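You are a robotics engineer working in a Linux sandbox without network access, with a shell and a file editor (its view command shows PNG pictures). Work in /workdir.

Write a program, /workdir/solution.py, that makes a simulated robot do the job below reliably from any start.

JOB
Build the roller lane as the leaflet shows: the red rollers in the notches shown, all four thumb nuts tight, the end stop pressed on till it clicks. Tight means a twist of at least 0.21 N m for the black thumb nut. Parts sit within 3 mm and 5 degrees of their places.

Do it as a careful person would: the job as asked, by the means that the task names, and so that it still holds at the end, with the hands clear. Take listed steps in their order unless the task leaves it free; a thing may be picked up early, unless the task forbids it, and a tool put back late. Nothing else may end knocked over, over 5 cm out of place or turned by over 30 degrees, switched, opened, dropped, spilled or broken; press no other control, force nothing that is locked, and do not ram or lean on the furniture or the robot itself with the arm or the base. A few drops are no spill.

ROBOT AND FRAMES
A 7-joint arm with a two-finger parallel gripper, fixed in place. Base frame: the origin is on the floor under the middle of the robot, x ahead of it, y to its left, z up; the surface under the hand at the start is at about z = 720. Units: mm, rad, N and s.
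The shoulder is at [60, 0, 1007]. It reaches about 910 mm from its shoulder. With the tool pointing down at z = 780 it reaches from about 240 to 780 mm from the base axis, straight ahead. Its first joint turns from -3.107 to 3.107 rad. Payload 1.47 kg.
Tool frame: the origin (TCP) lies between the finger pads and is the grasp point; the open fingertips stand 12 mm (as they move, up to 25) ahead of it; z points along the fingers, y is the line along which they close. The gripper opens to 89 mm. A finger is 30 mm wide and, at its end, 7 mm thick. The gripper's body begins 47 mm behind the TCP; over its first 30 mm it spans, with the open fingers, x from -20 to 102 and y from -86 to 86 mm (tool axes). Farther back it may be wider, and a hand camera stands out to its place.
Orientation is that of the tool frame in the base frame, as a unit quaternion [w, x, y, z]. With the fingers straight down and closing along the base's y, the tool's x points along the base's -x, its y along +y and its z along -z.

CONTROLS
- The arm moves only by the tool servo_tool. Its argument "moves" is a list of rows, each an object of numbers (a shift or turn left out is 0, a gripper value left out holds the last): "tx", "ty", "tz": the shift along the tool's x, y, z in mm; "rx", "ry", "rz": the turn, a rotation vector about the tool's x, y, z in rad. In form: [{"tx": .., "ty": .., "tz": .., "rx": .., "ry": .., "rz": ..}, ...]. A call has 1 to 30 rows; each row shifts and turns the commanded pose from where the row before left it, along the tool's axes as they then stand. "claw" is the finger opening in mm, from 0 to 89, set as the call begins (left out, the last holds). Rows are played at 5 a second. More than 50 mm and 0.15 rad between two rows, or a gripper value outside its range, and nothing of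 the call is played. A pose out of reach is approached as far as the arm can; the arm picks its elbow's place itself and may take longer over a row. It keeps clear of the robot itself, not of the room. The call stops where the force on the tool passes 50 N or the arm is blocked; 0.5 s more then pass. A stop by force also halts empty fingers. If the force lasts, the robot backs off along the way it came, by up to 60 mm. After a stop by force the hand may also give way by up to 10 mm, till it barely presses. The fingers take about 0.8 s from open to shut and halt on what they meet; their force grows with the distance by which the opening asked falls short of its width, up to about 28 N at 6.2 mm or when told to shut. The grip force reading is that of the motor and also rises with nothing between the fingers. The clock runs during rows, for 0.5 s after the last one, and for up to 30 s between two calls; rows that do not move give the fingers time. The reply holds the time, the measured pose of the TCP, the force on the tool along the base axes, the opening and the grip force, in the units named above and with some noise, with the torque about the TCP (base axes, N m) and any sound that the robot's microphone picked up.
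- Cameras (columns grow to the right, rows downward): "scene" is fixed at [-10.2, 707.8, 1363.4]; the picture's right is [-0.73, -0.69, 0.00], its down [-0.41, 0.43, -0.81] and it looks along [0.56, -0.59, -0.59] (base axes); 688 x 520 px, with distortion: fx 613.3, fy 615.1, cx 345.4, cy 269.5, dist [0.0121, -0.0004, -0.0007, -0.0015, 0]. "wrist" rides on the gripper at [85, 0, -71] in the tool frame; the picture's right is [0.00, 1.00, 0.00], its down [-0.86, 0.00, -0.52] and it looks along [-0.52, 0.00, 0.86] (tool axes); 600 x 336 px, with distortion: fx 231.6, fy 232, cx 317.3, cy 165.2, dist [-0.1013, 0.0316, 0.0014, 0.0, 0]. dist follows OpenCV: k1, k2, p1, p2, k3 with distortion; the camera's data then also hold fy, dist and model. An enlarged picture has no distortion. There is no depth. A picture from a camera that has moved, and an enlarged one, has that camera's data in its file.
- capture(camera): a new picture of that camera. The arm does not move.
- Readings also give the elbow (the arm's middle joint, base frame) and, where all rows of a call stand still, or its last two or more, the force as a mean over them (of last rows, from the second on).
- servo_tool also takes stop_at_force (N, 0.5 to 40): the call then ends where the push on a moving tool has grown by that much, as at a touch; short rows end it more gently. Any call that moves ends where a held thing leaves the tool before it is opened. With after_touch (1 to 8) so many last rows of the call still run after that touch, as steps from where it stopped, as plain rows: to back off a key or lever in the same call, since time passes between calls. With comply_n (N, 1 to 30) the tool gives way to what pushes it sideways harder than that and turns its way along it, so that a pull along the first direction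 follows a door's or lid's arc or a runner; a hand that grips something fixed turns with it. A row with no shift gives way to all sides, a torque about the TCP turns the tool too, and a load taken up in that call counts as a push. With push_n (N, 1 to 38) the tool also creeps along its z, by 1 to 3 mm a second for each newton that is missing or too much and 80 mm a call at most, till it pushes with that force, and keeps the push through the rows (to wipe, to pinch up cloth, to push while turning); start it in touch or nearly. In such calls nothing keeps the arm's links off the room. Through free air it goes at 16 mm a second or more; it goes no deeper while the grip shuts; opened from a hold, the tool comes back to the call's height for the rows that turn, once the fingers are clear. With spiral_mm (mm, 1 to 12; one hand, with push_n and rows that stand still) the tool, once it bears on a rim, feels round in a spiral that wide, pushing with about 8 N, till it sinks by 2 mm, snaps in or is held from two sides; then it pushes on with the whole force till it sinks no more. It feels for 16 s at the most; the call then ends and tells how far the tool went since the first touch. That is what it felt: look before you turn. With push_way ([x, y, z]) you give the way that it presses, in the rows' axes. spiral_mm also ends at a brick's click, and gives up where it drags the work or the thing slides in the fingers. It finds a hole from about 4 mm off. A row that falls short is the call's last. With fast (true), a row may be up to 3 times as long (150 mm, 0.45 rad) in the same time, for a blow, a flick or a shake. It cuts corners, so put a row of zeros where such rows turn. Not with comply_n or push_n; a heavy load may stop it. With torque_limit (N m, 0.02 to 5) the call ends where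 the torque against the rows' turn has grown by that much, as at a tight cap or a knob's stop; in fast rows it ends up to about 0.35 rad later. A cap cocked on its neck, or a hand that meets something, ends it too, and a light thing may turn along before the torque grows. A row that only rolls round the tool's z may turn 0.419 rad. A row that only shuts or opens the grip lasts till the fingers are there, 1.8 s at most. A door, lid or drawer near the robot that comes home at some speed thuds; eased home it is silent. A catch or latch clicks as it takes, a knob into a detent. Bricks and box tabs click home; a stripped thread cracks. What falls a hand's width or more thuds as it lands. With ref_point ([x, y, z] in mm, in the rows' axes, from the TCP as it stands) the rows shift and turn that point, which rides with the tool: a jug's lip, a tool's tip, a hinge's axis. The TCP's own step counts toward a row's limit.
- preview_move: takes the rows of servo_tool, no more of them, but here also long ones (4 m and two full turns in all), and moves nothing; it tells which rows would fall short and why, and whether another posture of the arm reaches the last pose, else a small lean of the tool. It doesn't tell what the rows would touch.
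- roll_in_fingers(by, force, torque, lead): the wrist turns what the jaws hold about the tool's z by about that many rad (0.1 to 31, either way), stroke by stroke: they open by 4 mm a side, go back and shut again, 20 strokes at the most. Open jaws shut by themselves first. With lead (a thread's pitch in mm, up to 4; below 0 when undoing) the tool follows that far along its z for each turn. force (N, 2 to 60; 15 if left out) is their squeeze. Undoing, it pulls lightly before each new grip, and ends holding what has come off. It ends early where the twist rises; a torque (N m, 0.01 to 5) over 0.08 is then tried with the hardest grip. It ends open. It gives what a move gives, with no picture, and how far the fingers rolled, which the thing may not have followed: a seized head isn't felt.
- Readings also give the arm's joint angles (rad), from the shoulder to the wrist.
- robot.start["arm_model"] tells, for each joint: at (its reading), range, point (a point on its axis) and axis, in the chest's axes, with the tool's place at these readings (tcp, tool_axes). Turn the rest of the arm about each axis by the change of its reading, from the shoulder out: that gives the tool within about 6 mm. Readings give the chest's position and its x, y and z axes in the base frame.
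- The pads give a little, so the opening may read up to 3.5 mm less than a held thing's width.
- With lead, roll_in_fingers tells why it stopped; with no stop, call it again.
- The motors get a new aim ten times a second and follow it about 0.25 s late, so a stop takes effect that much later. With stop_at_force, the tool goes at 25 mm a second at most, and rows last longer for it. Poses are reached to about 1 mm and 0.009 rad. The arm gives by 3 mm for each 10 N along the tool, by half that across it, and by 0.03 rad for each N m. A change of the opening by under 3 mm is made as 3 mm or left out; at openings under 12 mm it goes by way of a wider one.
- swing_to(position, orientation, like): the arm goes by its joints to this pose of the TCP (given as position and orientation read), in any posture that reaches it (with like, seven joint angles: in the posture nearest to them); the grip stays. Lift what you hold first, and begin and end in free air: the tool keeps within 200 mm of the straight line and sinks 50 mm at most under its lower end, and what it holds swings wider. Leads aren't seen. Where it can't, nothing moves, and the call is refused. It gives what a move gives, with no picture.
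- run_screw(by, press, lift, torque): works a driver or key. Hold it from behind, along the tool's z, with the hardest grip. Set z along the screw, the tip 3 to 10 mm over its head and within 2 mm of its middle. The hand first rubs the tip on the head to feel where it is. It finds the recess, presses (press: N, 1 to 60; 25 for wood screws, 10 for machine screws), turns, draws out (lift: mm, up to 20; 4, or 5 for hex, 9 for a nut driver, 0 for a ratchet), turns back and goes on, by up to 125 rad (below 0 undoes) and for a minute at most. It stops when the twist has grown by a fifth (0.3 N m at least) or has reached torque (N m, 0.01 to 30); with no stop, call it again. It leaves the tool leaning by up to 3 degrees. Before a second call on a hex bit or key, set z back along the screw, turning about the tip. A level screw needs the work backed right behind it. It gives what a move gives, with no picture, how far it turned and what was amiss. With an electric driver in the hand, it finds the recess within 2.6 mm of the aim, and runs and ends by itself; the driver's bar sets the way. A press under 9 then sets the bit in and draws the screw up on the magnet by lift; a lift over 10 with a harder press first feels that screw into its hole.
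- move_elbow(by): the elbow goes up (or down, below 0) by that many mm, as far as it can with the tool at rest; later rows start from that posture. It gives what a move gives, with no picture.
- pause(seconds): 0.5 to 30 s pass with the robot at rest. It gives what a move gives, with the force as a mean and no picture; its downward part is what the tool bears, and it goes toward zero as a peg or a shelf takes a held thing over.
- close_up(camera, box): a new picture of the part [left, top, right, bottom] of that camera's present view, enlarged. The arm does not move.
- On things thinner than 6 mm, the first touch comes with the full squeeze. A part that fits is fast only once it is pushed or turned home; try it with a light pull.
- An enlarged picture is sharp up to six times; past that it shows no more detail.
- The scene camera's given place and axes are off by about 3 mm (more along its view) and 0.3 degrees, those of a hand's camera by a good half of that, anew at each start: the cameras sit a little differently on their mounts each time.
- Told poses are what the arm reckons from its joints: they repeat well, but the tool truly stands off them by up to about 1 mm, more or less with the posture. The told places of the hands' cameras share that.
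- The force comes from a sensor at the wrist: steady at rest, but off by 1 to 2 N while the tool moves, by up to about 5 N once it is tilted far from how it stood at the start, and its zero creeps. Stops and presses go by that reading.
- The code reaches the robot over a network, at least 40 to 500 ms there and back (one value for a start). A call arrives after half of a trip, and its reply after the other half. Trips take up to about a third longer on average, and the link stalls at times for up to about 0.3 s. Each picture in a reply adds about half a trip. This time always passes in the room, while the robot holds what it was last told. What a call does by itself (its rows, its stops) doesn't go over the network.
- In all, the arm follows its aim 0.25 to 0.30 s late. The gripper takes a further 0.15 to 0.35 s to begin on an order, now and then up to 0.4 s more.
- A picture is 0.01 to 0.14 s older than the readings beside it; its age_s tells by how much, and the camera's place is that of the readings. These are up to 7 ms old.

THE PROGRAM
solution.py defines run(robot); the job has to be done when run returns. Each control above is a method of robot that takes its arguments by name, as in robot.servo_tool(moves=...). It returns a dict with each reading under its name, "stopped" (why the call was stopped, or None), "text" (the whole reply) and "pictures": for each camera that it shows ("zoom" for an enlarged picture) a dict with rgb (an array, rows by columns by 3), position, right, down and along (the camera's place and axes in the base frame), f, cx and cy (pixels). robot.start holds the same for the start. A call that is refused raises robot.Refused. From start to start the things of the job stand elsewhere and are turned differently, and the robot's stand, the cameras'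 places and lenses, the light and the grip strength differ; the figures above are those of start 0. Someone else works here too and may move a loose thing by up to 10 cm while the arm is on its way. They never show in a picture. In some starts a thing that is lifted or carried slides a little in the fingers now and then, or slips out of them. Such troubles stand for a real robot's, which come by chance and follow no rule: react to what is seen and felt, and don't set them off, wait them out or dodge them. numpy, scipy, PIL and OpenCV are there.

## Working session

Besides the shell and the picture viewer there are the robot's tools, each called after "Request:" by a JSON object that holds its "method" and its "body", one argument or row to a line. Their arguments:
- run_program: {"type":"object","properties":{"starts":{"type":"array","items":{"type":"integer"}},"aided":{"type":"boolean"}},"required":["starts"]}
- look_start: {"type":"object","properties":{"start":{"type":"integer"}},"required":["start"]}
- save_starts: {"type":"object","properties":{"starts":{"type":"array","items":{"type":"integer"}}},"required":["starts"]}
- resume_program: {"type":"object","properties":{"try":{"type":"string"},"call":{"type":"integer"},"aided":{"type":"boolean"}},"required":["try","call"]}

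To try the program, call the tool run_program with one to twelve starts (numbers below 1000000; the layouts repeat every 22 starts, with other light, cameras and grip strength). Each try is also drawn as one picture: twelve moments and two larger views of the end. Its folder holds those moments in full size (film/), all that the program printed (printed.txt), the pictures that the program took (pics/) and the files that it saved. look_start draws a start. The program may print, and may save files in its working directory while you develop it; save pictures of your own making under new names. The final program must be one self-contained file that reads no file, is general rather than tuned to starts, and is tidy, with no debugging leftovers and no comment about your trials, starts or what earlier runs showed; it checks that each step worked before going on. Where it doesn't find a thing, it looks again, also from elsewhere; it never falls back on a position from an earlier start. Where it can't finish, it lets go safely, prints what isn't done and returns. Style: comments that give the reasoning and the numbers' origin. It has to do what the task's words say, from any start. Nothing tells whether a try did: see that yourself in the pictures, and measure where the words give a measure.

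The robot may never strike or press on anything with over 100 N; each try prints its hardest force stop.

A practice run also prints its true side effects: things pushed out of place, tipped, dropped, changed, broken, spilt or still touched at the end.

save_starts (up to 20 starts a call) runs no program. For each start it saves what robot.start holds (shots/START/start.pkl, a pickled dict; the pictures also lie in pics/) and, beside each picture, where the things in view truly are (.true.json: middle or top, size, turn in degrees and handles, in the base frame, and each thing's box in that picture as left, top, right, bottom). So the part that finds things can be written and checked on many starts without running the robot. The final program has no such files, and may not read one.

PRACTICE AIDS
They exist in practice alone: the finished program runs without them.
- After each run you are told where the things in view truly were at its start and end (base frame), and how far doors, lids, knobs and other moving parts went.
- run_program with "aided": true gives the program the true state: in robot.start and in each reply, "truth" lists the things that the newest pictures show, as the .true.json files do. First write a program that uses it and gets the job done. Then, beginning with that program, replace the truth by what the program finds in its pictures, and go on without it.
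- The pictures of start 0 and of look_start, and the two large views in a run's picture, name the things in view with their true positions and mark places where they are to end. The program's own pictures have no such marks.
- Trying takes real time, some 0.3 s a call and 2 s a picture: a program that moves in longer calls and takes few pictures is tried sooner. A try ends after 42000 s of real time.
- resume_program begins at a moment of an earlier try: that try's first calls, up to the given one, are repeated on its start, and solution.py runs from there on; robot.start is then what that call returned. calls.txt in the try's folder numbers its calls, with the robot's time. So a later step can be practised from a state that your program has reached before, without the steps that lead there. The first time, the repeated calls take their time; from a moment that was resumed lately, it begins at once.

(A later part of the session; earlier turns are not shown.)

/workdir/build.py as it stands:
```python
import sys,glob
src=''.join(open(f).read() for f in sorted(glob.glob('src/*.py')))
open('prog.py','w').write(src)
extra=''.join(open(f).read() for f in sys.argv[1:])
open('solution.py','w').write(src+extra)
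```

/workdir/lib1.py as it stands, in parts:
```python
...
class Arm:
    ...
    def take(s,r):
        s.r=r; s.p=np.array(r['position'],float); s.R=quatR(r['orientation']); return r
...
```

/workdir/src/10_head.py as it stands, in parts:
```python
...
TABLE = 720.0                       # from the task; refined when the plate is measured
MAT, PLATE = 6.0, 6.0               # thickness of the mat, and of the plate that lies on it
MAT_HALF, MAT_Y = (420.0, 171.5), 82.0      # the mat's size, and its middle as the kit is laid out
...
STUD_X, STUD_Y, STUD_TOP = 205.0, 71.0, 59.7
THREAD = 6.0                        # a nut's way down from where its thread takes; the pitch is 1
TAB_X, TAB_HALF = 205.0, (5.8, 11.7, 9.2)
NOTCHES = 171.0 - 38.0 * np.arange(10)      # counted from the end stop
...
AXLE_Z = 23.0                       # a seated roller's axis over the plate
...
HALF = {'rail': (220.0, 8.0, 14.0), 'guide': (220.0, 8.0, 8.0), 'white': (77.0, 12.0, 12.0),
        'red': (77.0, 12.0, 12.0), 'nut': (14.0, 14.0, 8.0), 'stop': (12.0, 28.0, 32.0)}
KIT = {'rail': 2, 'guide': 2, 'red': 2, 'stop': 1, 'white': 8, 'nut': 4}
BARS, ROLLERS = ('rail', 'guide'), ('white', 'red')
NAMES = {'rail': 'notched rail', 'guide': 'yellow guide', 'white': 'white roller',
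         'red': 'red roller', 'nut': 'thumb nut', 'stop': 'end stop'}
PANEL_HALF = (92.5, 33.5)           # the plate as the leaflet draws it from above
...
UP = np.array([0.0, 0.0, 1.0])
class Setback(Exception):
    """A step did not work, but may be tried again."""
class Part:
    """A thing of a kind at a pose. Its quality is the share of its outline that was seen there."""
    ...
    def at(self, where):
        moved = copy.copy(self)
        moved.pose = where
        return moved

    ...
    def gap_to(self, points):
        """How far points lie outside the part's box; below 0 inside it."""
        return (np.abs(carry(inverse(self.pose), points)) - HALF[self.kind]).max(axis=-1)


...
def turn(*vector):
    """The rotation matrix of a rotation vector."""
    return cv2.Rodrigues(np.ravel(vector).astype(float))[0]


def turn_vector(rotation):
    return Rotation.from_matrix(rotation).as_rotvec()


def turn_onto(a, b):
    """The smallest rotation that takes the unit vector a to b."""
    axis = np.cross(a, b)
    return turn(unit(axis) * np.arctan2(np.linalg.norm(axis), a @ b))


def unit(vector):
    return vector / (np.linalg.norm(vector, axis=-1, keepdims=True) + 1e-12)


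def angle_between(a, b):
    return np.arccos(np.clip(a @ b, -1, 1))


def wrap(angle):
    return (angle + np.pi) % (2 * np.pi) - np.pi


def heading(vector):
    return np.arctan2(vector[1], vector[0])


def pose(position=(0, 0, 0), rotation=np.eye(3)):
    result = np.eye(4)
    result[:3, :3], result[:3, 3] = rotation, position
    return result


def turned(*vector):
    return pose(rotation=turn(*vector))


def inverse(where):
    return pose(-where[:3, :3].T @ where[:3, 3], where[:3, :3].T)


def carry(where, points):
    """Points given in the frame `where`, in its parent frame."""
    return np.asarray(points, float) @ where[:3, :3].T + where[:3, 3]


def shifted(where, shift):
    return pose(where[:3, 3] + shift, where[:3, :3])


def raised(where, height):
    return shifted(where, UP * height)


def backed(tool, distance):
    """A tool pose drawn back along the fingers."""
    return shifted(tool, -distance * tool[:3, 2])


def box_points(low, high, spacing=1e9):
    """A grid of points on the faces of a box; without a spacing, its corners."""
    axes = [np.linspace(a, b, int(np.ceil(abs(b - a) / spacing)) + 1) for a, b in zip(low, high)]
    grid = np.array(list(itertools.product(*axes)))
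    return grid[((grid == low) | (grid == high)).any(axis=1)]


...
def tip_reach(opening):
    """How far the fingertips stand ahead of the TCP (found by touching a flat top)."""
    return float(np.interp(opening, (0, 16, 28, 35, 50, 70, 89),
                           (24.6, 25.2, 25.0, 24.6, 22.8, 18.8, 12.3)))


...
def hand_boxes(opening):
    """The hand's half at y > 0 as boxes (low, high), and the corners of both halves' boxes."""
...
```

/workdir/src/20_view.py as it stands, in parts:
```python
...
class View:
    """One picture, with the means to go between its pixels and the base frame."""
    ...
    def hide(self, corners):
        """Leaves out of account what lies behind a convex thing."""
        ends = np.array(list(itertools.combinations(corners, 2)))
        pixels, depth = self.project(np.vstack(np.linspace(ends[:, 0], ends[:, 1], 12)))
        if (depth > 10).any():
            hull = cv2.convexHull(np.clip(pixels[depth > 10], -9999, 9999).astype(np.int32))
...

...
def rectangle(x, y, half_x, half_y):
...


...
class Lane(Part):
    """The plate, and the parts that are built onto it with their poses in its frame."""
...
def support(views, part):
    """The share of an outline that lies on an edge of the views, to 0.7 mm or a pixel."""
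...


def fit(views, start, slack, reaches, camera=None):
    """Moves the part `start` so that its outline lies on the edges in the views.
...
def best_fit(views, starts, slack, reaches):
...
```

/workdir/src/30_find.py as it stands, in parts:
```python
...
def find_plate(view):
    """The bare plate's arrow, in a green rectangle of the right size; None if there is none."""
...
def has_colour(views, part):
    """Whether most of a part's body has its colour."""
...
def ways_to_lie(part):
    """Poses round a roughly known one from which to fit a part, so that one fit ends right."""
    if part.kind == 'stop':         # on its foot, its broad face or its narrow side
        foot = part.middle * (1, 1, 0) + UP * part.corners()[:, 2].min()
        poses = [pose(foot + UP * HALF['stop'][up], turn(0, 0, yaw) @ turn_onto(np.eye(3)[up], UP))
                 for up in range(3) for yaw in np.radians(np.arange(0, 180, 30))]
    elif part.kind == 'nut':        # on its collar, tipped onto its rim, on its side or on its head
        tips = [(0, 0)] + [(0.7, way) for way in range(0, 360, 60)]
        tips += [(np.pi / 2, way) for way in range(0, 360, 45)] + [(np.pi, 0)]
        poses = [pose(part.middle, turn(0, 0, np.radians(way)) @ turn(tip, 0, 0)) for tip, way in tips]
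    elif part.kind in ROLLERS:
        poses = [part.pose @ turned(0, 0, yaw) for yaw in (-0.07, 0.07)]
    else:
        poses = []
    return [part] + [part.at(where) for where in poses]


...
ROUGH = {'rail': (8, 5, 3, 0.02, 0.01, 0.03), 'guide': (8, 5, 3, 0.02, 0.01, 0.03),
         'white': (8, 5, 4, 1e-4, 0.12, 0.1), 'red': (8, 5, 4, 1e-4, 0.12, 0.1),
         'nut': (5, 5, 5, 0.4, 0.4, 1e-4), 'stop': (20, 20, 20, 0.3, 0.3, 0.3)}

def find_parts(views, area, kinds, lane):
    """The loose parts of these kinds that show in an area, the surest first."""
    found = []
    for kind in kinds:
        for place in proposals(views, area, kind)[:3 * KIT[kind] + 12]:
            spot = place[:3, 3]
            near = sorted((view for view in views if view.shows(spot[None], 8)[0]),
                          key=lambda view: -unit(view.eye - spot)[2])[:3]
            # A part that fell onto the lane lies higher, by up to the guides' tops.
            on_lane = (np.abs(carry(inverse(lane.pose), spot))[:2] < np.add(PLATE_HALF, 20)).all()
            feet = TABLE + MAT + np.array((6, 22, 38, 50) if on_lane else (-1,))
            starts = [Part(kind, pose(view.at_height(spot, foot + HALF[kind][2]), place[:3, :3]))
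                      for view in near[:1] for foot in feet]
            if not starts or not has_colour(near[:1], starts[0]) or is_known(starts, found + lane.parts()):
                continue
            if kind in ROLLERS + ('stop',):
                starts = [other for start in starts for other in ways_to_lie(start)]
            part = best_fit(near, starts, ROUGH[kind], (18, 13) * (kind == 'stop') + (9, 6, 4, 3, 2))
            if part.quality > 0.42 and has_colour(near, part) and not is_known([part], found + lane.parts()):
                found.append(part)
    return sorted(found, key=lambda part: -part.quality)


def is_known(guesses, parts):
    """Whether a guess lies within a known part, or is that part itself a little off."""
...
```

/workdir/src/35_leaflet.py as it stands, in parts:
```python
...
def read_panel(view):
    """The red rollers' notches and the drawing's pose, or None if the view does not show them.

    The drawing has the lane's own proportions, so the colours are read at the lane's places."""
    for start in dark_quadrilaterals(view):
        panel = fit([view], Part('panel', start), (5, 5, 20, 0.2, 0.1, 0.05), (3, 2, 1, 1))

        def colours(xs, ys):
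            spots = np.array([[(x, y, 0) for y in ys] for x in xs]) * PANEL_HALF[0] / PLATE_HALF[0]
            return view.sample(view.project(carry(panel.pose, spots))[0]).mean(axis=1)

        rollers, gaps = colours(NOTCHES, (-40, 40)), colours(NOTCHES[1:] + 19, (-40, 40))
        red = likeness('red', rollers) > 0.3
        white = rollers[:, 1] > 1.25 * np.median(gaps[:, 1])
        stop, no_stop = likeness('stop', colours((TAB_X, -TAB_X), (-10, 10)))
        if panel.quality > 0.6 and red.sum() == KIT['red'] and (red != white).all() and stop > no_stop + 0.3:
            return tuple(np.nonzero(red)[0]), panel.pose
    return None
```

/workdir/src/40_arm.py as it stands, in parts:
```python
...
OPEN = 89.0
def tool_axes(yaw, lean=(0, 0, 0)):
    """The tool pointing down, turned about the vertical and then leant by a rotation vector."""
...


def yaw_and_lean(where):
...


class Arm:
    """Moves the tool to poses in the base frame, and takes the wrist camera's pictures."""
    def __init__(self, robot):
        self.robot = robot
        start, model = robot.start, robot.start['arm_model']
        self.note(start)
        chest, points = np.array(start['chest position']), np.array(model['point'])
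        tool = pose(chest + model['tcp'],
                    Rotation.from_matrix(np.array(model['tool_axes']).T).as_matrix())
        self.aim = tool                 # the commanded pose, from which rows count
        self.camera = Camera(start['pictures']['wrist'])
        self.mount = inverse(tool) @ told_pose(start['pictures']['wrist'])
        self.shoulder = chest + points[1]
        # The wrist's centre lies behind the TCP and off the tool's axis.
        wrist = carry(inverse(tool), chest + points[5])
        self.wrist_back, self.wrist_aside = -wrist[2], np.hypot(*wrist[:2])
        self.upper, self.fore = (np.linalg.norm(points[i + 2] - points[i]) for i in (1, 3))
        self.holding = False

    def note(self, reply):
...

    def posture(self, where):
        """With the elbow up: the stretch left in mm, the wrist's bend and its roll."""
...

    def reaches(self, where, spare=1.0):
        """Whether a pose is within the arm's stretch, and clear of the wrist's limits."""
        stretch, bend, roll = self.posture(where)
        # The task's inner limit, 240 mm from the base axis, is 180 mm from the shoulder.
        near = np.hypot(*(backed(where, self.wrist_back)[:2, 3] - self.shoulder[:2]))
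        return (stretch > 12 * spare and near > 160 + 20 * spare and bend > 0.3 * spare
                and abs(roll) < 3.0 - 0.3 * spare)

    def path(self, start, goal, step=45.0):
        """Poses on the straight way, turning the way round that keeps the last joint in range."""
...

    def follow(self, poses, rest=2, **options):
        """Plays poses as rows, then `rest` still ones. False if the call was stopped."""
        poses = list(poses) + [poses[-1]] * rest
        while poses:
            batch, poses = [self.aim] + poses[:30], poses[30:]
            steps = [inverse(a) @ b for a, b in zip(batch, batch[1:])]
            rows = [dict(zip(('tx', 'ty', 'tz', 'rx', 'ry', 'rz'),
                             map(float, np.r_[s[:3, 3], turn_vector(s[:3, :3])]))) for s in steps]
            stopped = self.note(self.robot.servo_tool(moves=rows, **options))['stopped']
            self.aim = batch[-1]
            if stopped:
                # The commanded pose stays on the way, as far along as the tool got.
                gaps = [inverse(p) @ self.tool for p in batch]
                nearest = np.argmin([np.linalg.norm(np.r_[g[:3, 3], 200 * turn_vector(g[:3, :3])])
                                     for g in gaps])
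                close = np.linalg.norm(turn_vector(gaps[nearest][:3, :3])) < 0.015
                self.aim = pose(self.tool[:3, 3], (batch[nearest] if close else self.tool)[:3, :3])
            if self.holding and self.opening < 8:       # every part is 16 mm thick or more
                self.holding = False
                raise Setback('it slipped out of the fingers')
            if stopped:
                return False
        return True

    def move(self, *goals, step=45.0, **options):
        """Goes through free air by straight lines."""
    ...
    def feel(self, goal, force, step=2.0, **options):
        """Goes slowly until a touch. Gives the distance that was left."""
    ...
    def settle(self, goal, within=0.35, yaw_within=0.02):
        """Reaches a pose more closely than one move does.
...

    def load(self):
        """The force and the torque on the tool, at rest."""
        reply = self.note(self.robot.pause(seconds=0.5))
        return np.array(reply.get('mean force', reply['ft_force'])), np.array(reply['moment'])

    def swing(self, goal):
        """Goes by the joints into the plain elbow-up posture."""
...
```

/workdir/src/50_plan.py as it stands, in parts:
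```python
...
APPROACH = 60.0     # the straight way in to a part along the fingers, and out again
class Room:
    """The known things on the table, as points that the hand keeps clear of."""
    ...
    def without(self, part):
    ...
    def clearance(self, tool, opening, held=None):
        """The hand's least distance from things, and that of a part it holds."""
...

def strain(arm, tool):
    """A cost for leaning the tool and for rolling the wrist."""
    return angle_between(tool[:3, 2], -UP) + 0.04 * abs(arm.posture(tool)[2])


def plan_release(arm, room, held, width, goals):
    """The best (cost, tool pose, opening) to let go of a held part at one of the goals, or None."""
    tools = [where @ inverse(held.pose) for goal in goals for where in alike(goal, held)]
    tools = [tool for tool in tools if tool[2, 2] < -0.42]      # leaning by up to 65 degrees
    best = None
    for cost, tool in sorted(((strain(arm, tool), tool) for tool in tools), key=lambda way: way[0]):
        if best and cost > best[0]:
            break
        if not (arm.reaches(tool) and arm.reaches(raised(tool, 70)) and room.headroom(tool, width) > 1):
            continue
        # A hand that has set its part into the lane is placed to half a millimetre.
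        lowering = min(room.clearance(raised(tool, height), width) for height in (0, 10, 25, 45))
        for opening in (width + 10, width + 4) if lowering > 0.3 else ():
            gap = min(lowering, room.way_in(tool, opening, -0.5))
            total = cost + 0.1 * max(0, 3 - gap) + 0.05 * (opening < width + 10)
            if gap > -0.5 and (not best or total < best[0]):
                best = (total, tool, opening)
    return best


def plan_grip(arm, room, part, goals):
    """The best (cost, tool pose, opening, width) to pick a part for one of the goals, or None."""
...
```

```bash
cd /workdir && python3 - <<'EOF'
p='src/35_leaflet.py'; s=open(p).read()
s=s.replace("            return tuple(np.nonzero(red)[0]), panel.pose\n","            upright = panel.pose @ turned(0, 0, np.pi * (panel.pose[2, 1] < 0))\n            return np.nonzero(red)[0].tolist(), upright\n")
open(p,'w').write(s)
p='src/30_find.py'; s=open(p).read()
s=s.replace("""    else:
        poses = []
""","""    else:                           # a rail looks much the same one notch farther along
        poses = [part.pose @ pose((along, 0, 0)) for along in (-76, -38, 38, 76) if part.kind == 'rail']
""")
s=s.replace("""            if kind in ROLLERS + ('stop',):
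""","""            if kind != 'nut':       # its tilt takes a closer look
""")
s=s.replace("part.quality > 0.42 and","part.quality > LIKELY[kind] and")
s=s.replace("""

def find_parts(""","""
# The least quality of a part seen from afar. Flat faces show nearly all of their outline; the
# shaded flanks of round things fade into the mat or the table.
LIKELY = {'rail': 0.8, 'guide': 0.75, 'stop': 0.72, 'white': 0.42, 'red': 0.42, 'nut': 0.45}


def find_parts(""")
open(p,'w').write(s)
p='src/50_plan.py'; s=open(p).read()
s=s.replace("def plan_release(arm, room, held, width, goals):","def plan_release(arm, room, held, width, goals, start):")
s=s.replace("""    for cost, tool in sorted(((strain(arm, tool), tool) for tool in tools), key=lambda way: way[0]):
""","""    costs = [angle_between(tool[:3, 2], -UP) + 0.04 * abs(arm.posture(tool)[2])
             + 0.04 * angle_between(tool[:3, 0], start[:3, 0]) for tool in tools]
    for cost, tool in sorted(zip(costs, tools), key=lambda way: way[0]):
""")
s=s.replace("width, goals)\n        if release","width, goals, tool)\n        if release")
a=s.index("def strain("); b=s.index("def plan_release")
s=s[:a]+s[b:]
open(p,'w').write(s)
EOF
cat > src/60_job.py <<'EOF'


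# ---------------------------------------------------------------------------------------------
# Getting about, and knowing where things are
# ---------------------------------------------------------------------------------------------
SAFE = TABLE + MAT + PLATE + 76     # the hand travels above this: 10 mm over the tallest part
HOME = pose((480, 0, 1050), tool_axes(np.pi, (0, -0.35, 0)))    # sees the whole table ahead


class Workplace:
    """Knows where the lane and the loose parts are, and moves the hand among them."""

    def __init__(self, robot):
        self.arm = Arm(robot)
        self.lane = self.mat = self.leaflet = None
        self.loose, self.refuted = [], []
        self.held = None            # the part in the fingers, with its pose in the tool's frame

    def room(self):
        return Room(self.lane, self.mat, self.leaflet, self.loose)

    def lowest(self, tool):
        corners = hand_boxes(round(self.arm.opening))[1].reshape(-1, 3)
        if self.held:
            corners = np.vstack([corners, self.held.corners()])
        return carry(tool, corners)[:, 2].min()

    def travel(self, goal, opening=None):
        """Takes the lowest route over the parts that is within reach and clear of everything."""
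        arm, room, start = self.arm, self.room(), self.arm.aim

        def gap(tool):
            return min(room.clearance(tool, claw, self.held) for claw in {arm.opening, opening or arm.opening})

        def over(tool, rise):
            return raised(tool, max(0.0, SAFE + rise - self.lowest(tool)))

        near = np.linalg.norm(goal[:2, 3] - start[:2, 3]) < 25 and angle_between(goal[:3, 0], start[:3, 0]) < 0.3
        routes = [[goal]] * int(near) + [[over(start, rise), over(goal, rise), goal] for rise in (0, 25, 70)]
        # Else by way of the open space over the mat, where the hand can turn freely.
        middle = np.r_[np.clip(self.mat.middle[0], 420, 520), (start[1, 3] + goal[1, 3]) / 2, SAFE + 110]
        routes.append([over(start, 0), pose(middle, start[:3, :3]), pose(middle, goal[:3, :3]), over(goal, 0), goal])
        least = min(8.0, gap(start), gap(goal)) - 0.5
        for route in routes:
            poses = arm.route(route, 20.0)
            if all(arm.reaches(tool, 0.0, roll=False) and gap(tool) > least for tool in poses):
                options = {'claw': float(opening)} if opening else {}
                return arm.move(*route, step=30.0 if self.held else 45.0, **options)
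        raise Setback('no clear way for the hand')

    def look(self, target, distance, yaw, off=0.15, lean=0.0, slant=(0, 0, 0), points=None):
        """Takes a picture of a target that appears `off` behind the fingers' direction.

        `lean` tips the hand away from the robot and `slant` moves the camera against that
        direction. Where that pose is not to be had, the nearest one that is will do."""
        arm, room = self.arm, self.room()
        outward = unit(np.cross(target - arm.shoulder, UP))
        for farther, more, flip in itertools.product((1, 1.3, 1.6), (0, 0.15, -0.15, 0.3, -0.3, 0.45), (0, np.pi)):
            axes = tool_axes(yaw + flip, outward * (lean + more))
            sight = unit(axes @ (-np.sin(off), 0, np.cos(off)) + slant)
            tool = pose(target - farther * distance * sight - axes @ arm.mount[:3, 3], axes)
            if arm.reaches(tool) and self.lowest(tool) > SAFE and room.clearance(tool, arm.opening, self.held) > 12:
                self.travel(tool)
                view = arm.view(points)
                if self.held:
                    view.hide(carry(view.tool, self.held.corners(1.0)))
                return view
        raise Setback('no place from which to look')

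    def yaw_along(self, direction):
        """Of the two yaws that lay the tool's x along a direction, the one nearer its present."""
        yaw = yaw_and_lean(self.arm.aim)[0]
        return yaw + wrap(2 * (heading(direction) - yaw)) / 2

    def find_lane(self):
        """Finds the bare plate from high up, looking to the sides too if need be."""
        for side in (0, 250, -250):
            self.arm.swing(shifted(HOME, (0, side, 0)))
            view = self.arm.view()
            arrow = find_plate(view)
            if arrow:
                self.lane = Lane(arrow.pose)
                self.mat = Part('mat', arrow.pose @ pose((0, MAT_Y, -PLATE)))
                return
        raise Setback('the base plate is not to be seen')

    def overlook(self):
        """Pictures from straight above of the mat and its surroundings, 340 mm up."""
        self.arm.grip(OPEN)
        spots = [(-330, -130), (0, -130), (330, -130), (330, 90), (0, 90), (-330, 90)]
        spots = carry(self.mat.pose, np.c_[spots, np.zeros(6)])
        if abs(spots[0, 1] - self.arm.aim[1, 3]) > abs(spots[2, 1] - self.arm.aim[1, 3]):
            spots = spots[[2, 1, 0, 5, 4, 3]]
        return [self.look(spot, 340, np.pi, off=0.35, lean=0.35) for spot in spots]

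    def survey(self, views=None):
        """Finds the parts that are still loose: on the mat, or up to 180 mm beyond it."""
        views = views or self.overlook()
        corners = carry(self.mat.pose, np.c_[rectangle(0, 0, MAT_HALF[0] + 180, MAT_HALF[1] + 110), np.zeros(4)])
        left = {kind: count - sum(part.kind == kind for part in self.lane.built) for kind, count in KIT.items()}
        found = find_parts(views, np.c_[corners.min(axis=0), corners.max(axis=0)][:2],
                           [kind for kind in left if left[kind] > 0], self.lane)
        # What a close look has refuted before comes last, unless it is much clearer now.
        found.sort(key=lambda part: 0.25 * is_known([part], self.refuted) - part.quality)
        self.loose = [part for kind in left for part in [p for p in found if p.kind == kind][:left[kind]]]

    def read_leaflet(self, views):
        """The red rollers' notches. The leaflet is looked for in the views, then all round."""
        further = (self.look(carry(self.mat.pose, (x, y, 60)), 380, np.pi, off=0.3, lean=0.55)
                   for y in (-230, 0) for x in (200, -200, 500, -500))
        for view in itertools.chain(views, further):
            reading = read_panel(view)
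            if reading:
                self.leaflet = reading[1]
                frame = carry(self.leaflet, np.c_[rectangle(0, 0, *np.add(PANEL_HALF, 25)), np.zeros(4)])
                close = read_panel(self.look(self.leaflet[:3, 3], 260, np.pi, off=0.3, lean=0.7, points=frame))
                if close and close[0] == reading[0]:
                    self.leaflet = close[1]
                    return close[0]
        raise Setback('the leaflet could not be read')

    def stud_views(self):
        """Close-ups from above of the four corners. A held bar would hide what is right below."""
        yaw = self.yaw_along(self.lane.pose[:3, 0])
        spots = carry(self.lane.pose, np.c_[rectangle(0, 0, STUD_X, STUD_Y), np.full(4, 30)])
        first = np.argmin(np.linalg.norm(spots - self.arm.aim[:3, 3], axis=1))
        slant = 0.3 * self.lane.pose[:3, 1] * bool(self.held and self.held.kind != 'nut')
        return [self.look(spot, 160, yaw, off=0.12, slant=slant * np.sign(slant @ (spot - self.lane.middle)),
                          points=spot + box_points((-32, -32, -30), (32, 32, 30)))
                for spot in np.roll(spots, -first, axis=0)]

    def calibrate(self):
        """Measures the plate, and with it how the camera sits on the hand: both follow from
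        seeing the same arrow and studs with the hand turned and leant in several ways."""
        arm, middle = self.arm, self.lane.middle
        frame = carry(self.lane.pose, box_points((-110, -50, 0), (110, 50, 0)))
        views = [self.look(middle, 230, yaw * np.pi, off=0.2, lean=lean, points=frame)
                 for yaw, lean in ((1.5, 0), (1, 0.4), (1, 0), (1, -0.3), (0.5, 0))]
        level = (5, 5, 3, 0.001, 0.001, 0.02)
        arrow = fit(views, Part('arrow', self.lane.pose), level, (6, 4, 3, 2, 1, 1), arm.camera)
        self.lane = Lane(arrow.pose)
        self.lane = fit(views + self.stud_views(), self.lane, level, (2, 1.5, 1, 1), arm.camera)
        if self.lane.quality < 0.6:
            raise Setback('the base plate could not be measured')

    def measure_lane(self):
        """Measures where the plate has slid to. Gives the close-ups that were taken."""
        for _ in range(3):
            views = self.stud_views()
            self.lane = best_fit(views, [self.lane, fit(views, self.lane, (15, 15, 0.01, 1e-5, 1e-5, 0.06), (16, 11, 7, 4))],
                                 (2, 2, 0.01, 1e-5, 1e-5, 0.01), (3, 2, 1, 1))
            if self.lane.quality > 0.5:
                return views
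        raise Setback('the lane is not where it was')

    def close_views(self, part):
        """Two close-ups of a part from either side; of a bar, one at each end."""
        lengthwise = part.kind in BARS + ROLLERS
        yaw = self.yaw_along(part.pose[:3, 0]) if lengthwise else np.pi + heading(part.middle)
        across, views = tool_axes(yaw)[:, 1], []
        for side in (1, -1):
            if part.kind in BARS:
                end = part.pose @ pose((side * (STUD_X - 25), 0, 0))
                frame = carry(end, box_points((-50, -25, -14), (50, 25, 14)))
                views.append(self.look(end[:3, 3], 190, yaw, slant=0.3 * side * across, points=frame))
            else:
                views.append(self.look(part.middle, 210, yaw, off=0.35 if lengthwise else 0.2,
                                       slant=0.45 * side * across, points=part.corners(16)))
        return views
EOF
cat > src/70_build.py <<'EOF'


# ---------------------------------------------------------------------------------------------
# Building
# ---------------------------------------------------------------------------------------------
SURE = {'rail': 0.75, 'guide': 0.75, 'stop': 0.7, 'white': 0.42, 'red': 0.42, 'nut': 0.55}
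# How far a part may be off in the fingers. The flat pads fix its place across them and two of
# its turns. A guide shows nothing by which to tell its place along itself.
IN_HAND = {'rail': (3, 0.7, 2, 0.01, 0.03, 0.002), 'guide': (0.01, 0.7, 2, 0.01, 0.03, 0.002),
           'white': (5, 0.7, 2, 1e-4, 0.08, 0.02), 'red': (5, 0.7, 2, 1e-4, 0.08, 0.02),
           'nut': (2, 2, 1, 0.08, 0.08, 1e-4), 'stop': (2, 2, 2, 0.05, 0.05, 0.05)}
# How far over its seat a part first meets the lane: at the studs' tops, the rails' or the tab's.
ENTRY = {'rail': STUD_TOP, 'guide': STUD_TOP - 28, 'white': 8.0, 'red': 8.0,
         'nut': STUD_TOP - 44 - THREAD, 'stop': 2 * TAB_HALF[2]}
TIGHT = 0.3         # N m: the task's 0.21 with a margin for the error of the wrist's reading


def offset(part, goal):
    """How far a part is from a goal: in mm, and in rad about the axes that tell."""
    miss = inverse(goal) @ part.pose
    axes = {'nut': [2], 'white': [0], 'red': [0]}.get(part.kind, [0, 2])
    return (np.linalg.norm(miss[:3, 3]),
            max(np.arccos(min(1, miss[2, 2] if axis == 2 else abs(miss[0, 0]))) for axis in axes))


class Builder(Workplace):
    """Puts the parts into the lane. Seats are poses in the lane's frame."""

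    def __init__(self, robot):
        super().__init__(robot)
        self.origin = None          # where the held part lay
        self.width = 0.0            # and the width by which it is held

    def inspect(self, part):
        """Takes a close look at a loose part. Gives it with its exact pose, and the views."""
        views = self.close_views(part)
        seen = best_fit(views, ways_to_lie(part), ROUGH[part.kind], (7, 5, 3, 2, 1.5, 1))
        self.loose.remove(part)
        if min(support([view], seen) for view in views) < 0.8 * SURE[part.kind] or not has_colour(views, seen):
            self.refuted.append(part)
            raise Setback('it is not where it was seen')
        if part.kind == 'stop':
            seen = self.right_way_up(seen)
        self.loose.append(seen)
        return seen, views

    def right_way_up(self, stop):
        """Sets the end stop's z to point away from its socket, which shows as a dark hollow."""
        if stop.pose[:3, 2] @ (UP - 0.5 * unit(stop.middle * (1, 1, 0))) < 0:
            stop = stop.at(stop.pose @ turned(np.pi, 0, 0))     # z now points up, or at the robot
        end, axis = stop.pose @ pose((0, 0, HALF['stop'][2])), stop.pose[:3, 2]
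        yaw = self.yaw_along(stop.pose[:3, 1])
        view = self.look(end[:3, 3], 200, yaw, slant=-axis * (1, 1, 0), points=stop.corners(5))
        hollow, rim = (np.median(view.colours(carry(end, [(x, y, 0) for x in (-3, 0, 3) for y in ys]))[:, 0])
                       for ys in ((-7, 0, 7), (-22, -18, 18, 22)))
        return stop.at(stop.pose @ turned(np.pi * (abs(np.log(hollow / rim)) > 0.2), 0, 0))

    def pick(self, part, views, goals):
        """Picks a part up by a grip with which it can be set down at one of the goals."""
        arm = self.arm
        for _ in range(3):
            grip = plan_grip(arm, self.room(), part, goals)
            if not grip:
                raise Setback('the hand has no room to grip it')
            _, tool, opening, self.width = grip
            self.travel(backed(tool, APPROACH), opening)
            view = arm.view(part.corners(10))       # it may have been moved meanwhile
            seen = fit(views + [view], part, np.multiply(ROUGH[part.kind], 0.4), (2.5, 1.5, 1))
            if support([view], seen) < 0.7 * SURE[part.kind]:
                raise Setback('it is no longer where it was')
            tool = seen.pose @ inverse(part.pose) @ tool
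            moved = np.abs(seen.corners() - part.corners()).max()
            self.loose[self.loose.index(part)] = part = seen
            if moved < 2.5:
                break
        arm.move(backed(tool, 30), rest=0)
        left = arm.feel(tool, 5.0, step=4.0)
        if left > 4:
            arm.move(backed(arm.aim, APPROACH - left))
            raise Setback('the fingers met something')
        if arm.reply['stopped']:        # they touch the table: do not scrape along it
            arm.move(raised(arm.aim, 1.0))
        arm.grip(0)
        if abs(arm.opening - self.width + 1) > 3.5:     # the pads give by up to 3.5 mm
            self.let_go(opening)
            raise Setback('the fingers missed it')
        # Closing has squared the part up between the pads.
        hold = inverse(arm.tool) @ part.pose
        closing = (inverse(part.pose) @ tool)[:3, 1]
        hold = pose(hold[:3, 3] * (1, 0, 1), turn_onto(hold[:3, :3] @ closing, np.array([0, 1.0, 0])) @ hold[:3, :3])
        self.loose.remove(part)
        self.held, self.origin, arm.holding = part.at(hold), part.pose, True
        arm.move(raised(arm.aim, 8), raised(arm.aim, 45), step=12.0)

    def let_go(self, opening):
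        self.held = None
        self.arm.grip(opening)
        self.arm.move(backed(self.arm.aim, APPROACH), step=20.0)

    def measure_hold(self):
        """Measures how the part sits in the fingers, where it may have slid. Gives the view."""
        held = self.held.at(self.arm.tool @ self.held.pose)
        view = self.arm.view(held.corners(8))
        held, slack = held.at(view.tool @ self.held.pose), IN_HAND[held.kind]
        seen = fit([view], held, slack, (3, 2, 1.5, 1, 1))
        if seen.quality < 1.2 * SURE[held.kind]:
            slid = [held.at(view.tool @ pose((x, 0, z), turn(0, tilt, 0)) @ self.held.pose)
                    for x in (0, -5, 5)[:1 if held.kind == 'guide' else 3] for z in (0, 4) for tilt in (0, -0.12, 0.12)]
            other = best_fit([view], slid, np.multiply(slack, (1.5, 1, 1.5, 1, 2, 1)), (6, 4, 3, 2, 1.5, 1, 1))
            seen = other if other.quality > seen.quality + 0.05 else seen
        if seen.quality < 0.7 * SURE[held.kind]:
            raise Setback('it does not sit in the fingers as it should')
        self.held = seen.at(inverse(view.tool) @ seen.pose)
        return view

    def release_for(self, goals):
        release = plan_release(self.arm, self.room(), self.held, self.width, goals, self.arm.aim)
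        if not release:
            raise Setback('the hand has no room to set it down')
        return release[1:]

    def set_down(self, goals):
        """Lays the held part on the table at one of the goals, and gives it as it lies."""
        tool, opening = self.release_for(goals)
        self.travel(raised(tool, 40))
        self.arm.feel(raised(tool, -2), 4.0, step=3.0)
        part = self.held.at(self.arm.tool @ self.held.pose)
        self.let_go(opening)
        self.loose.append(part)
        return part

    def fetch(self, kind, seat):
        """Picks up a part of a kind: the one that is easiest to get at."""
        if not any(part.kind == kind for part in self.loose):
            raise Setback('none is to be seen')
        room, goals = self.room(), [self.lane.pose @ seat]

        def difficulty(part):
            others = room.without(part).points
            crowding = 30 - np.clip(part.gap_to(others[others[:, 2] > TABLE + 8]).min(), 0, 30)
            return crowding / 100 - part.quality + np.linalg.norm(part.middle - goals[0][:3, 3]) / 2000

        part, views = self.inspect(min((part for part in self.loose if part.kind == kind), key=difficulty))
        if not plan_grip(self.arm, room, part, goals):
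            part, views = self.inspect(self.lay_out(part, views, goals))
        self.pick(part, views, goals)

    def lay_out(self, part, views, goals):
        """Moves a part that cannot go into the lane as it lies to the free part of the mat."""
        room = self.room().without(part)
        spots = carry(self.mat.pose, [(x, 85, 0) for x in (0, 110, -110, 330, -330)])
        spot = next((spot for spot in spots if np.linalg.norm(room.points - spot, axis=1).min() > 65), spots[0])
        up = np.argmax(np.abs(part.pose[2, :3]))
        level = turn_onto(part.pose[:3, up] * np.sign(part.pose[2, up]), UP) @ part.pose[:3, :3]
        places = [pose(spot + UP * HALF[part.kind][up], turn(0, 0, yaw) @ level) for yaw in np.radians(range(0, 360, 30))]
        places = [place for place in places if plan_grip(self.arm, room, part.at(place), goals)]
        if not places:
            raise Setback('it lies so that it cannot be put in')
        self.pick(part, views, places)
        return self.set_down(places)

    def insert(self, seat):
        """Lowers the held part onto its seat and lets go of it."""
        arm, kind = self.arm, self.held.kind
        hover = ENTRY[kind] + 25
        for attempt in range(4):
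            if attempt:
                self.measure_lane()
            self.travel(raised(self.release_for([self.lane.pose @ seat])[0], hover))
            self.measure_hold()
            self.check_lane(seat)
            tool, opening = self.release_for([self.lane.pose @ seat])
            self.travel(raised(tool, hover))
            arm.settle(raised(tool, ENTRY[kind] + 4), *((0.35, 0.0015) if kind in BARS else (0.9,) if kind in ROLLERS else (0.4,)))
            if self.lower(tool):
                return self.let_go(opening)
            arm.move(raised(tool, hover), step=10.0)
        raise Setback('it does not go in')

    def check_lane(self, seat):
        """Makes sure from where the hand is that the lane still stands where it was measured."""
        view = self.arm.view()
        view.hide(carry(view.tool, self.held.corners(1.0)))
        seen = fit([view], self.lane, (2, 2, 0.01, 1e-5, 1e-5, 0.005), (4, 2.5, 1.5, 1))
        if seen.quality < 0.35 or np.linalg.norm((seen.pose - self.lane.pose) @ seat[:, 3]) > 1.2:
            self.measure_lane()

    def lower(self, tool):
        """Feels the held part down to its seat. False if it is caught on the way."""
        arm, kind = self.arm, self.held.kind
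        if kind in BARS:
            # A bar that rests on one stud hardly pushes back, but it pries at the wrist.
            _, before = arm.load()
            if arm.feel(raised(tool, ENTRY[kind] - 5), 4.0, step=1.5) > 2:
                return False
            if np.linalg.norm(arm.load()[1] - before) > 0.15:
                return False
        # A nut stays on its stud, and the end stop on its tab, once it is half way on.
        enough = {'nut': 5.0, 'stop': 11.0}.get(kind, 2.0)
        for force in (4.0, 7.0):
            arm.feel(raised(tool, -2), force, step=3.0 if kind in BARS else 1.5)
            if arm.tool[2, 3] - tool[2, 3] < enough:
                return True
        return False

    def confirm(self, kind, seat, views):
        """Notes a part as built if the views show it on its seat, within the task's 3 mm and 5 degrees."""
        slack = (1.5, 1.5, 1.5, 1e-4 if kind in ROLLERS else 0.02, 0.02, 1e-4 if kind == 'nut' else 0.02)
        seen = fit(views, Part(kind, self.lane.pose @ seat), slack, (3, 2, 1.5, 1))
        distance, angle = offset(seen, self.lane.pose @ seat)
        if seen.quality < 0.7 * SURE[kind] or distance > 3 or angle > np.radians(5) or not has_colour(views, seen):
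            raise Setback('it does not sit in its place')
        self.lane.built.append(seen.at(inverse(self.lane.pose) @ seen.pose))

    def tighten(self, seat):
        """Screws down the nut that sits on the stud over a seat."""
        arm, stud = self.arm, carry(self.lane.pose, seat[:3, 3])
        # The fingertips 3 mm over the nut's foot, so that they stay clear of the guide.
        height = THREAD - HALF['nut'][2] + 3 + tip_reach(28)
        tool = pose(stud + UP * height, tool_axes(np.pi + heading(stud)))
        self.travel(raised(tool, 30), 42)
        arm.settle(raised(tool, 16), 0.4)
        if arm.feel(tool, 5.0) > 3:
            raise Setback('the fingers met something')
        for _ in range(6):      # a call rolls about 17 rad, and the thread takes 38
            reply = arm.roll(31.0, TIGHT)
            if 'torque' in str(reply['stopped']):
                break
        check = arm.roll(1.0, TIGHT)
        arm.move(raised(arm.aim, APPROACH), step=20.0)
        if 'torque' not in str(check['stopped']) or abs(check['fingers rolled']) > 0.5:
            raise Setback('it does not come tight')

    def press(self, seat):
        """Presses the end stop home with the shut fingers."""
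        arm = self.arm
        top = carry(self.lane.pose @ seat, (0, 0, HALF['stop'][2]))
        tool = pose(top + UP * tip_reach(0), tool_axes(self.yaw_along(self.lane.pose[:3, 0])))
        self.travel(raised(tool, 35), 0.1)
        arm.feel(raised(tool, -20), 40.0)
        arm.load()
        arm.move(raised(tool, 60), step=20.0)

    def install(self, kind, seat):
        loose_seat = raised(seat, THREAD) if kind == 'nut' else seat
        for part in self.loose:
            distance, angle = offset(part, self.lane.pose @ seat)
            if part.kind == kind and distance < (9 if kind in ('nut', 'stop') else 3) and angle < 0.3:
                self.loose.remove(part)     # it went in at an earlier attempt
                break
        else:
            self.fetch(kind, loose_seat)
            self.insert(loose_seat)
        if kind == 'nut':
            self.tighten(seat)
        elif kind == 'stop':
            self.press(seat)
        part = Part(kind, self.lane.pose @ seat)
        if kind in ROLLERS:
            return self.confirm(kind, seat, self.close_views(part))
        views = self.measure_lane()
        self.confirm(kind, seat, views if kind in BARS else self.close_views(part))

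    def recover(self):
        """After a setback: empties the hand, straightens the arm and looks at everything anew."""
        if self.held and self.arm.holding:
            self.set_down([self.origin])
        self.held = None
        self.travel(HOME)
        self.arm.swing(HOME)
        self.survey()

    def steps(self, reds):
        """The leaflet's steps in its order, as (kind, seat)."""
        rail, guide, nut = 2 * HALF['rail'][2], 2 * HALF['guide'][2], 2 * HALF['nut'][2]
        sides = (-STUD_Y, STUD_Y)
        notches = reds + [notch for notch in range(len(NOTCHES)) if notch not in reds]
        return ([('rail', pose((0, y, rail / 2))) for y in sides]
                + [('red' if notch in reds else 'white', pose((NOTCHES[notch], 0, AXLE_Z), turn(0, 0, np.pi / 2)))
                   for notch in notches]
                + [('guide', pose((0, y, rail + guide / 2))) for y in sides]
                + [('nut', pose((x, y, rail + guide + nut / 2))) for x, y in rectangle(0, 0, STUD_X, STUD_Y)]
                + [('stop', pose((TAB_X, 0, HALF['stop'][2])))])

    def prepare(self):
        """Finds the plate and the parts, and reads the leaflet. Gives the steps to take."""
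        self.find_lane()
        views = self.overlook()
        reds = self.read_leaflet(views)
        self.calibrate()
        self.mat = fit(views, Part('mat', self.lane.pose @ pose((0, MAT_Y, -PLATE))),
                       (8, 8, 0.01, 1e-5, 1e-5, 0.02), (8, 5, 3, 2))
        self.survey(views)
        return self.steps(reds)


def run(robot):
    builder = Builder(robot)
    steps = builder.prepare()
    for kind, seat in steps:
        for attempt in range(4):
            try:
                if attempt:
                    builder.recover()
                builder.install(kind, seat)
                break
            except Setback as setback:
                print('%s: %s' % (NAMES[kind], setback))
        else:
            return
    builder.travel(HOME)
EOF
python3 - <<'EOF'
p='/workdir/src/40_arm.py'; s=open(p).read()
s=s.replace("def reaches(self, where, spare=1.0):","def reaches(self, where, spare=1.0, roll=True):")
s=s.replace("stretch, bend, roll = self.posture(where)","stretch, bend, rolled = self.posture(where)").replace("and abs(roll) < 3.0 - 0.3 * spare)","and (abs(rolled) < 3.0 - 0.3 * spare or not roll))")
s=s.replace('''    def follow(self''','''    def route(self, goals, step):
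        poses = [self.aim]
        for goal in goals:
            if goal is goals[-1] or not np.allclose(goal, poses[-1], atol=1e-4):
                poses += self.path(poses[-1], goal, step)
        return poses[1:]

    def follow(self''',1)
s=s.replace('''        poses = [self.aim]
        for goal in goals:
            poses += self.path(poses[-1], goal, step)
        arrived = self.follow(poses[1:], **options)
''','''        arrived = self.follow(self.route(goals, step), **options)
''')
s=s.replace('''    def load(self):''','''    def roll(self, by, torque):
        """Screws a nut on. The thread's pitch is 1 mm."""
        reply = self.note(self.robot.roll_in_fingers(by=by, lead=1.0, torque=torque))
        self.aim = self.tool
        return reply

    def load(self):''',1)
s=s.replace("        self.mount = inverse","        self.mount = inverse")
open(p,'w').write(s)
EOF
cat > dev_log.py <<'EOF'


# ---- development only ----
import pickle, time, traceback, sys
np.set_printoptions(precision=2, suppress=True, linewidth=220)
LOG, TRACE, T0 = [], [], time.time()
CUR = {'arm': None, 'depth': 0, 'job': None}
def say(*a):
    arm = CUR['arm']
    TRACE.append('%6.1f %5.0f %s%s' % (arm.reply['clock'] if arm else 0, time.time() - T0, ' ' * CUR['depth'], ' '.join(str(x) for x in a)))
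def pp(w):
    return '%s %s' % (w[:3, 3], 1000 * turn_vector(w[:3, :3]).round(4))
_vi = View.__init__
def _view_init(self, picture, camera, tool=None, opening=None):
    _vi(self, picture, camera, tool, opening)
    self.picture, self.opening_, self.index = picture, opening, None
View.__init__ = _view_init
_av = Arm.view
def _arm_view(self, points=None):
    v = _av(self, points)
    if v.index is None:
        v.index = len(LOG)
        pic = dict(v.picture); pic['rgb'] = cv2.imencode('.jpg', pic['rgb'], [cv2.IMWRITE_JPEG_QUALITY, 95, cv2.IMWRITE_JPEG_SAMPLING_FACTOR, cv2.IMWRITE_JPEG_SAMPLING_FACTOR_444])[1]
        f = sys._getframe(1); tags = []
        while f and len(tags) < 3:
            if f.f_code.co_name not in ('view', '_arm_view', '<listcomp>', '<lambda>', '<genexpr>', 'wrapped', 'look'): tags.append(f.f_code.co_name)
            f = f.f_back
        job = CUR['job']
        LOG.append(dict(pic=pic, tool=v.tool, opening=v.opening_, error=self.camera.error.copy(), gains=self.camera.gains, tag='<'.join(tags), clock=self.reply['clock'], fits=[],
                        held=job and job.held and (job.held.kind, job.held.pose)))
    return v
Arm.view = _arm_view
def pack(p):
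    return (p.kind, p.pose.copy(), p.quality, [(b.kind, b.pose) for b in getattr(p, 'built', [])])
def _wrap_fit(name):
    inner = globals()[name]
    def wrapped(views, start, *a, **k):
        r = inner(views, start, *a, **k)
        caller = sys._getframe(1).f_code.co_name
        if caller not in ('<genexpr>', 'find_parts', 'read_panel', 'find_plate'):
            s = start if name == 'fit' else start[0]
            d = inverse(s.pose) @ r.pose
            say('fit', caller, r.kind, 'views', [v.index for v in views], 'q %.2f' % r.quality, np.array([support([v], r) for v in views]), 'moved', d[:3, 3], (1000 * turn_vector(d[:3, :3])).round(1))
            for v in views:
                if v.index is not None: LOG[v.index]['fits'].append(pack(r) + (caller, s.pose))
        return r
    globals()[name] = wrapped
_wrap_fit('fit'); _wrap_fit('best_fit')
def _wrap(cls, name, after=None):
    inner = getattr(cls, name)
    def wrapped(self, *a, **k):
        CUR['job'] = self
        say(name, *[x if isinstance(x, str) else '%s %s tilt %.2f q %.2f' % (x.kind, carry(inverse(self.lane.pose), x.middle), np.arccos(np.clip(x.pose[2, 2], -1, 1)), x.quality) if isinstance(x, Part) else x[:3, 3] if isinstance(x, np.ndarray) and x.shape == (4, 4) else '' for x in a], 'call', CALLS[0])
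        CUR['depth'] += 1
        try:
            r = inner(self, *a, **k)
            if after: after(self, r)
            return r
        except Setback as e:
            if not hasattr(e, 'said'): e.said = True; say('!! SETBACK', e)
            raise
        finally: CUR['depth'] -= 1
    setattr(cls, name, wrapped)
def _loose(self, r):
    say('loose', '; '.join('%s %s %.2f' % (p.kind, carry(inverse(self.lane.pose), p.middle).round(), p.quality) for p in self.loose))
def _held(self, r):
    say('held', self.held.pose[:3, 3], 'x', self.held.pose[:3, 0].round(3), 'z', self.held.pose[:3, 2].round(3), 'open', self.arm.opening, 'lean', yaw_and_lean(self.arm.tool)[1], 'joints', np.array(self.arm.reply['joint angles']), 'model roll %.2f' % self.arm.posture(self.arm.tool)[2])
for n, f in (('survey', _loose), ('calibrate', lambda s, r: say('lane', pp(s.lane.pose), 'cam', pp(s.arm.camera.error))), ('measure_lane', None), ('read_leaflet', lambda s, r: say(r))):
    _wrap(Workplace, n, f)
for n, f in (('install', None), ('inspect', None), ('pick', _held), ('measure_hold', _held), ('lower', lambda s, r: say('->', r)), ('tighten', None), ('press', None), ('recover', None), ('set_down', None), ('lay_out', None), ('right_way_up', lambda s, r: say(r.pose[:3, 2])), ('confirm', None)):
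    if hasattr(Builder, n): _wrap(Builder, n, f)
CALLS = [0]
class Spy:
    def __init__(self, robot): self._r = robot; self.start = robot.start; self.Refused = robot.Refused
    def __getattr__(self, name):
        def call(**k):
            CALLS[0] += 1
            r = getattr(self._r, name)(**k)
            if name in ('roll_in_fingers', 'pause') or r.get('stopped') or 'stop_at_force' in k or 'push_n' in k or r.get('sound') or 'sound' in r['text'] or 'hear' in r['text']:
                extra = {x: r[x] for x in r if x not in KNOWN}
                say('.', name, {x: k[x] for x in k if x != 'moves'}, 'pos', r.get('position'), 'F', r.get('ft_force'), 'M', r.get('moment'), 'op', r.get('opening'), 'stopped:', r.get('stopped'), extra or '')
            return r
        return call
KNOWN = {'clock', 'position', 'orientation', 'ft_force', 'moment', 'opening', 'grasp_force', 'joint angles', 'elbow', 'chest position', 'chest axes', 'stopped', 'text', 'pictures', 'truth'}
_ai = Arm.__init__
def _arm_init(self, robot):
    _ai(self, robot); CUR['arm'] = self
Arm.__init__ = _arm_init
_as = Arm.settle
def _settle(self, goal, *a, **k):
    c = CALLS[0]; _as(self, goal, *a, **k)
    say('settle calls', CALLS[0] - c, 'miss', self.tool[:3, 3] - goal[:3, 3], (1000 * turn_vector(self.tool[:3, :3] @ goal[:3, :3].T)).round(1))
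Arm.settle = _settle
def save_log():
    pickle.dump(LOG, open('views.pkl', 'wb'))
    open('trace.txt', 'w').write('\n'.join(TRACE) + '\n')
_run = run
def run(robot):
    try:
        _run(Spy(robot))
    except Exception:
        say(traceback.format_exc()); print(traceback.format_exc()[-900:])
    finally:
        say('end'); print('calls', CALLS[0], 'real', int(time.time() - T0))
        save_log()
EOF
python3 build.py dev_log.py && python3 -c "import solution"
```

```text
(no output)
```

Request:
{"method": "run_program", "body": {
  "starts": [0]
}}

```text
start 0: the program ran to its end; ended at 297 s after 175 calls; force stops 0; side effects: none; picture: runs/010_start0/film.png
truly, at the start (base frame, mm): notched rail middle [459.0, 20.0, 740.0], turned -90.0 degrees; yellow guide middle [377.0, 20.0, 734.0], turned -90.0 degrees; notched rail middle [418.0, 20.0, 740.0], turned -90.0 degrees; yellow guide middle [300.0, -44.0, 728.0], turned -92.0 degrees; white roller middle [461.0, 360.0, 738.0], turned -90.0 degrees; red brake roller middle [513.0, -320.0, 738.0], turned -90.0 degrees; white roller middle [357.0, 360.0, 738.0], turned -90.0 degrees; white roller middle [408.0, -357.0, 738.0], turned 99.0 degrees; red brake roller middle [513.0, 360.0, 738.0], turned -90.0 degrees; white roller middle [565.0, -320.0, 738.0], turned -90.0 degrees; white roller middle [298.0, 301.0, 732.0], turned 95.0 degrees; white roller middle [461.0, -320.0, 738.0], turned -90.0 degrees; white roller middle [565.0, 360.0, 738.0], turned -90.0 degrees; white roller middle [357.0, -320.0, 738.0], turned -90.0 degrees; black thumb nut middle [672.0, 302.0, 731.0], turned -114.0 degrees; black thumb nut middle [627.0, 352.0, 734.0], turned -90.0 degrees
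truly, at the end (base frame, mm): notched rail middle [459.0, 20.0, 740.0], turned -90.0 degrees; yellow guide middle [377.0, 20.0, 734.0], turned -90.0 degrees; notched rail middle [646.0, 20.0, 746.0], turned -90.0 degrees; yellow guide middle [300.0, -44.0, 728.0], turned -92.0 degrees; white roller middle [461.0, 360.0, 738.0], turned -90.0 degrees; red brake roller middle [513.0, -320.0, 738.0], turned -90.0 degrees; white roller middle [357.0, 360.0, 738.0], turned -90.0 degrees; white roller middle [408.0, -357.0, 738.0], turned 99.0 degrees; red brake roller middle [513.0, 360.0, 738.0], turned -90.0 degrees; white roller middle [565.0, -320.0, 738.0], turned -90.0 degrees; white roller middle [298.0, 301.0, 732.0], turned 95.0 degrees; white roller middle [461.0, -320.0, 738.0], turned -90.0 degrees; white roller middle [565.0, 360.0, 738.0], turned -90.0 degrees; white roller middle [357.0, -320.0, 738.0], turned -90.0 degrees; black thumb nut middle [672.0, 302.0, 731.0], turned -114.0 degrees; black thumb nut middle [627.0, 352.0, 734.0], turned -90.0 degrees
notched rail: it does not sit in its place
notched rail: it does not sit in its place
notched rail: it does not sit in its place
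notched rail: it does not sit in its place
calls 175 real 301
```

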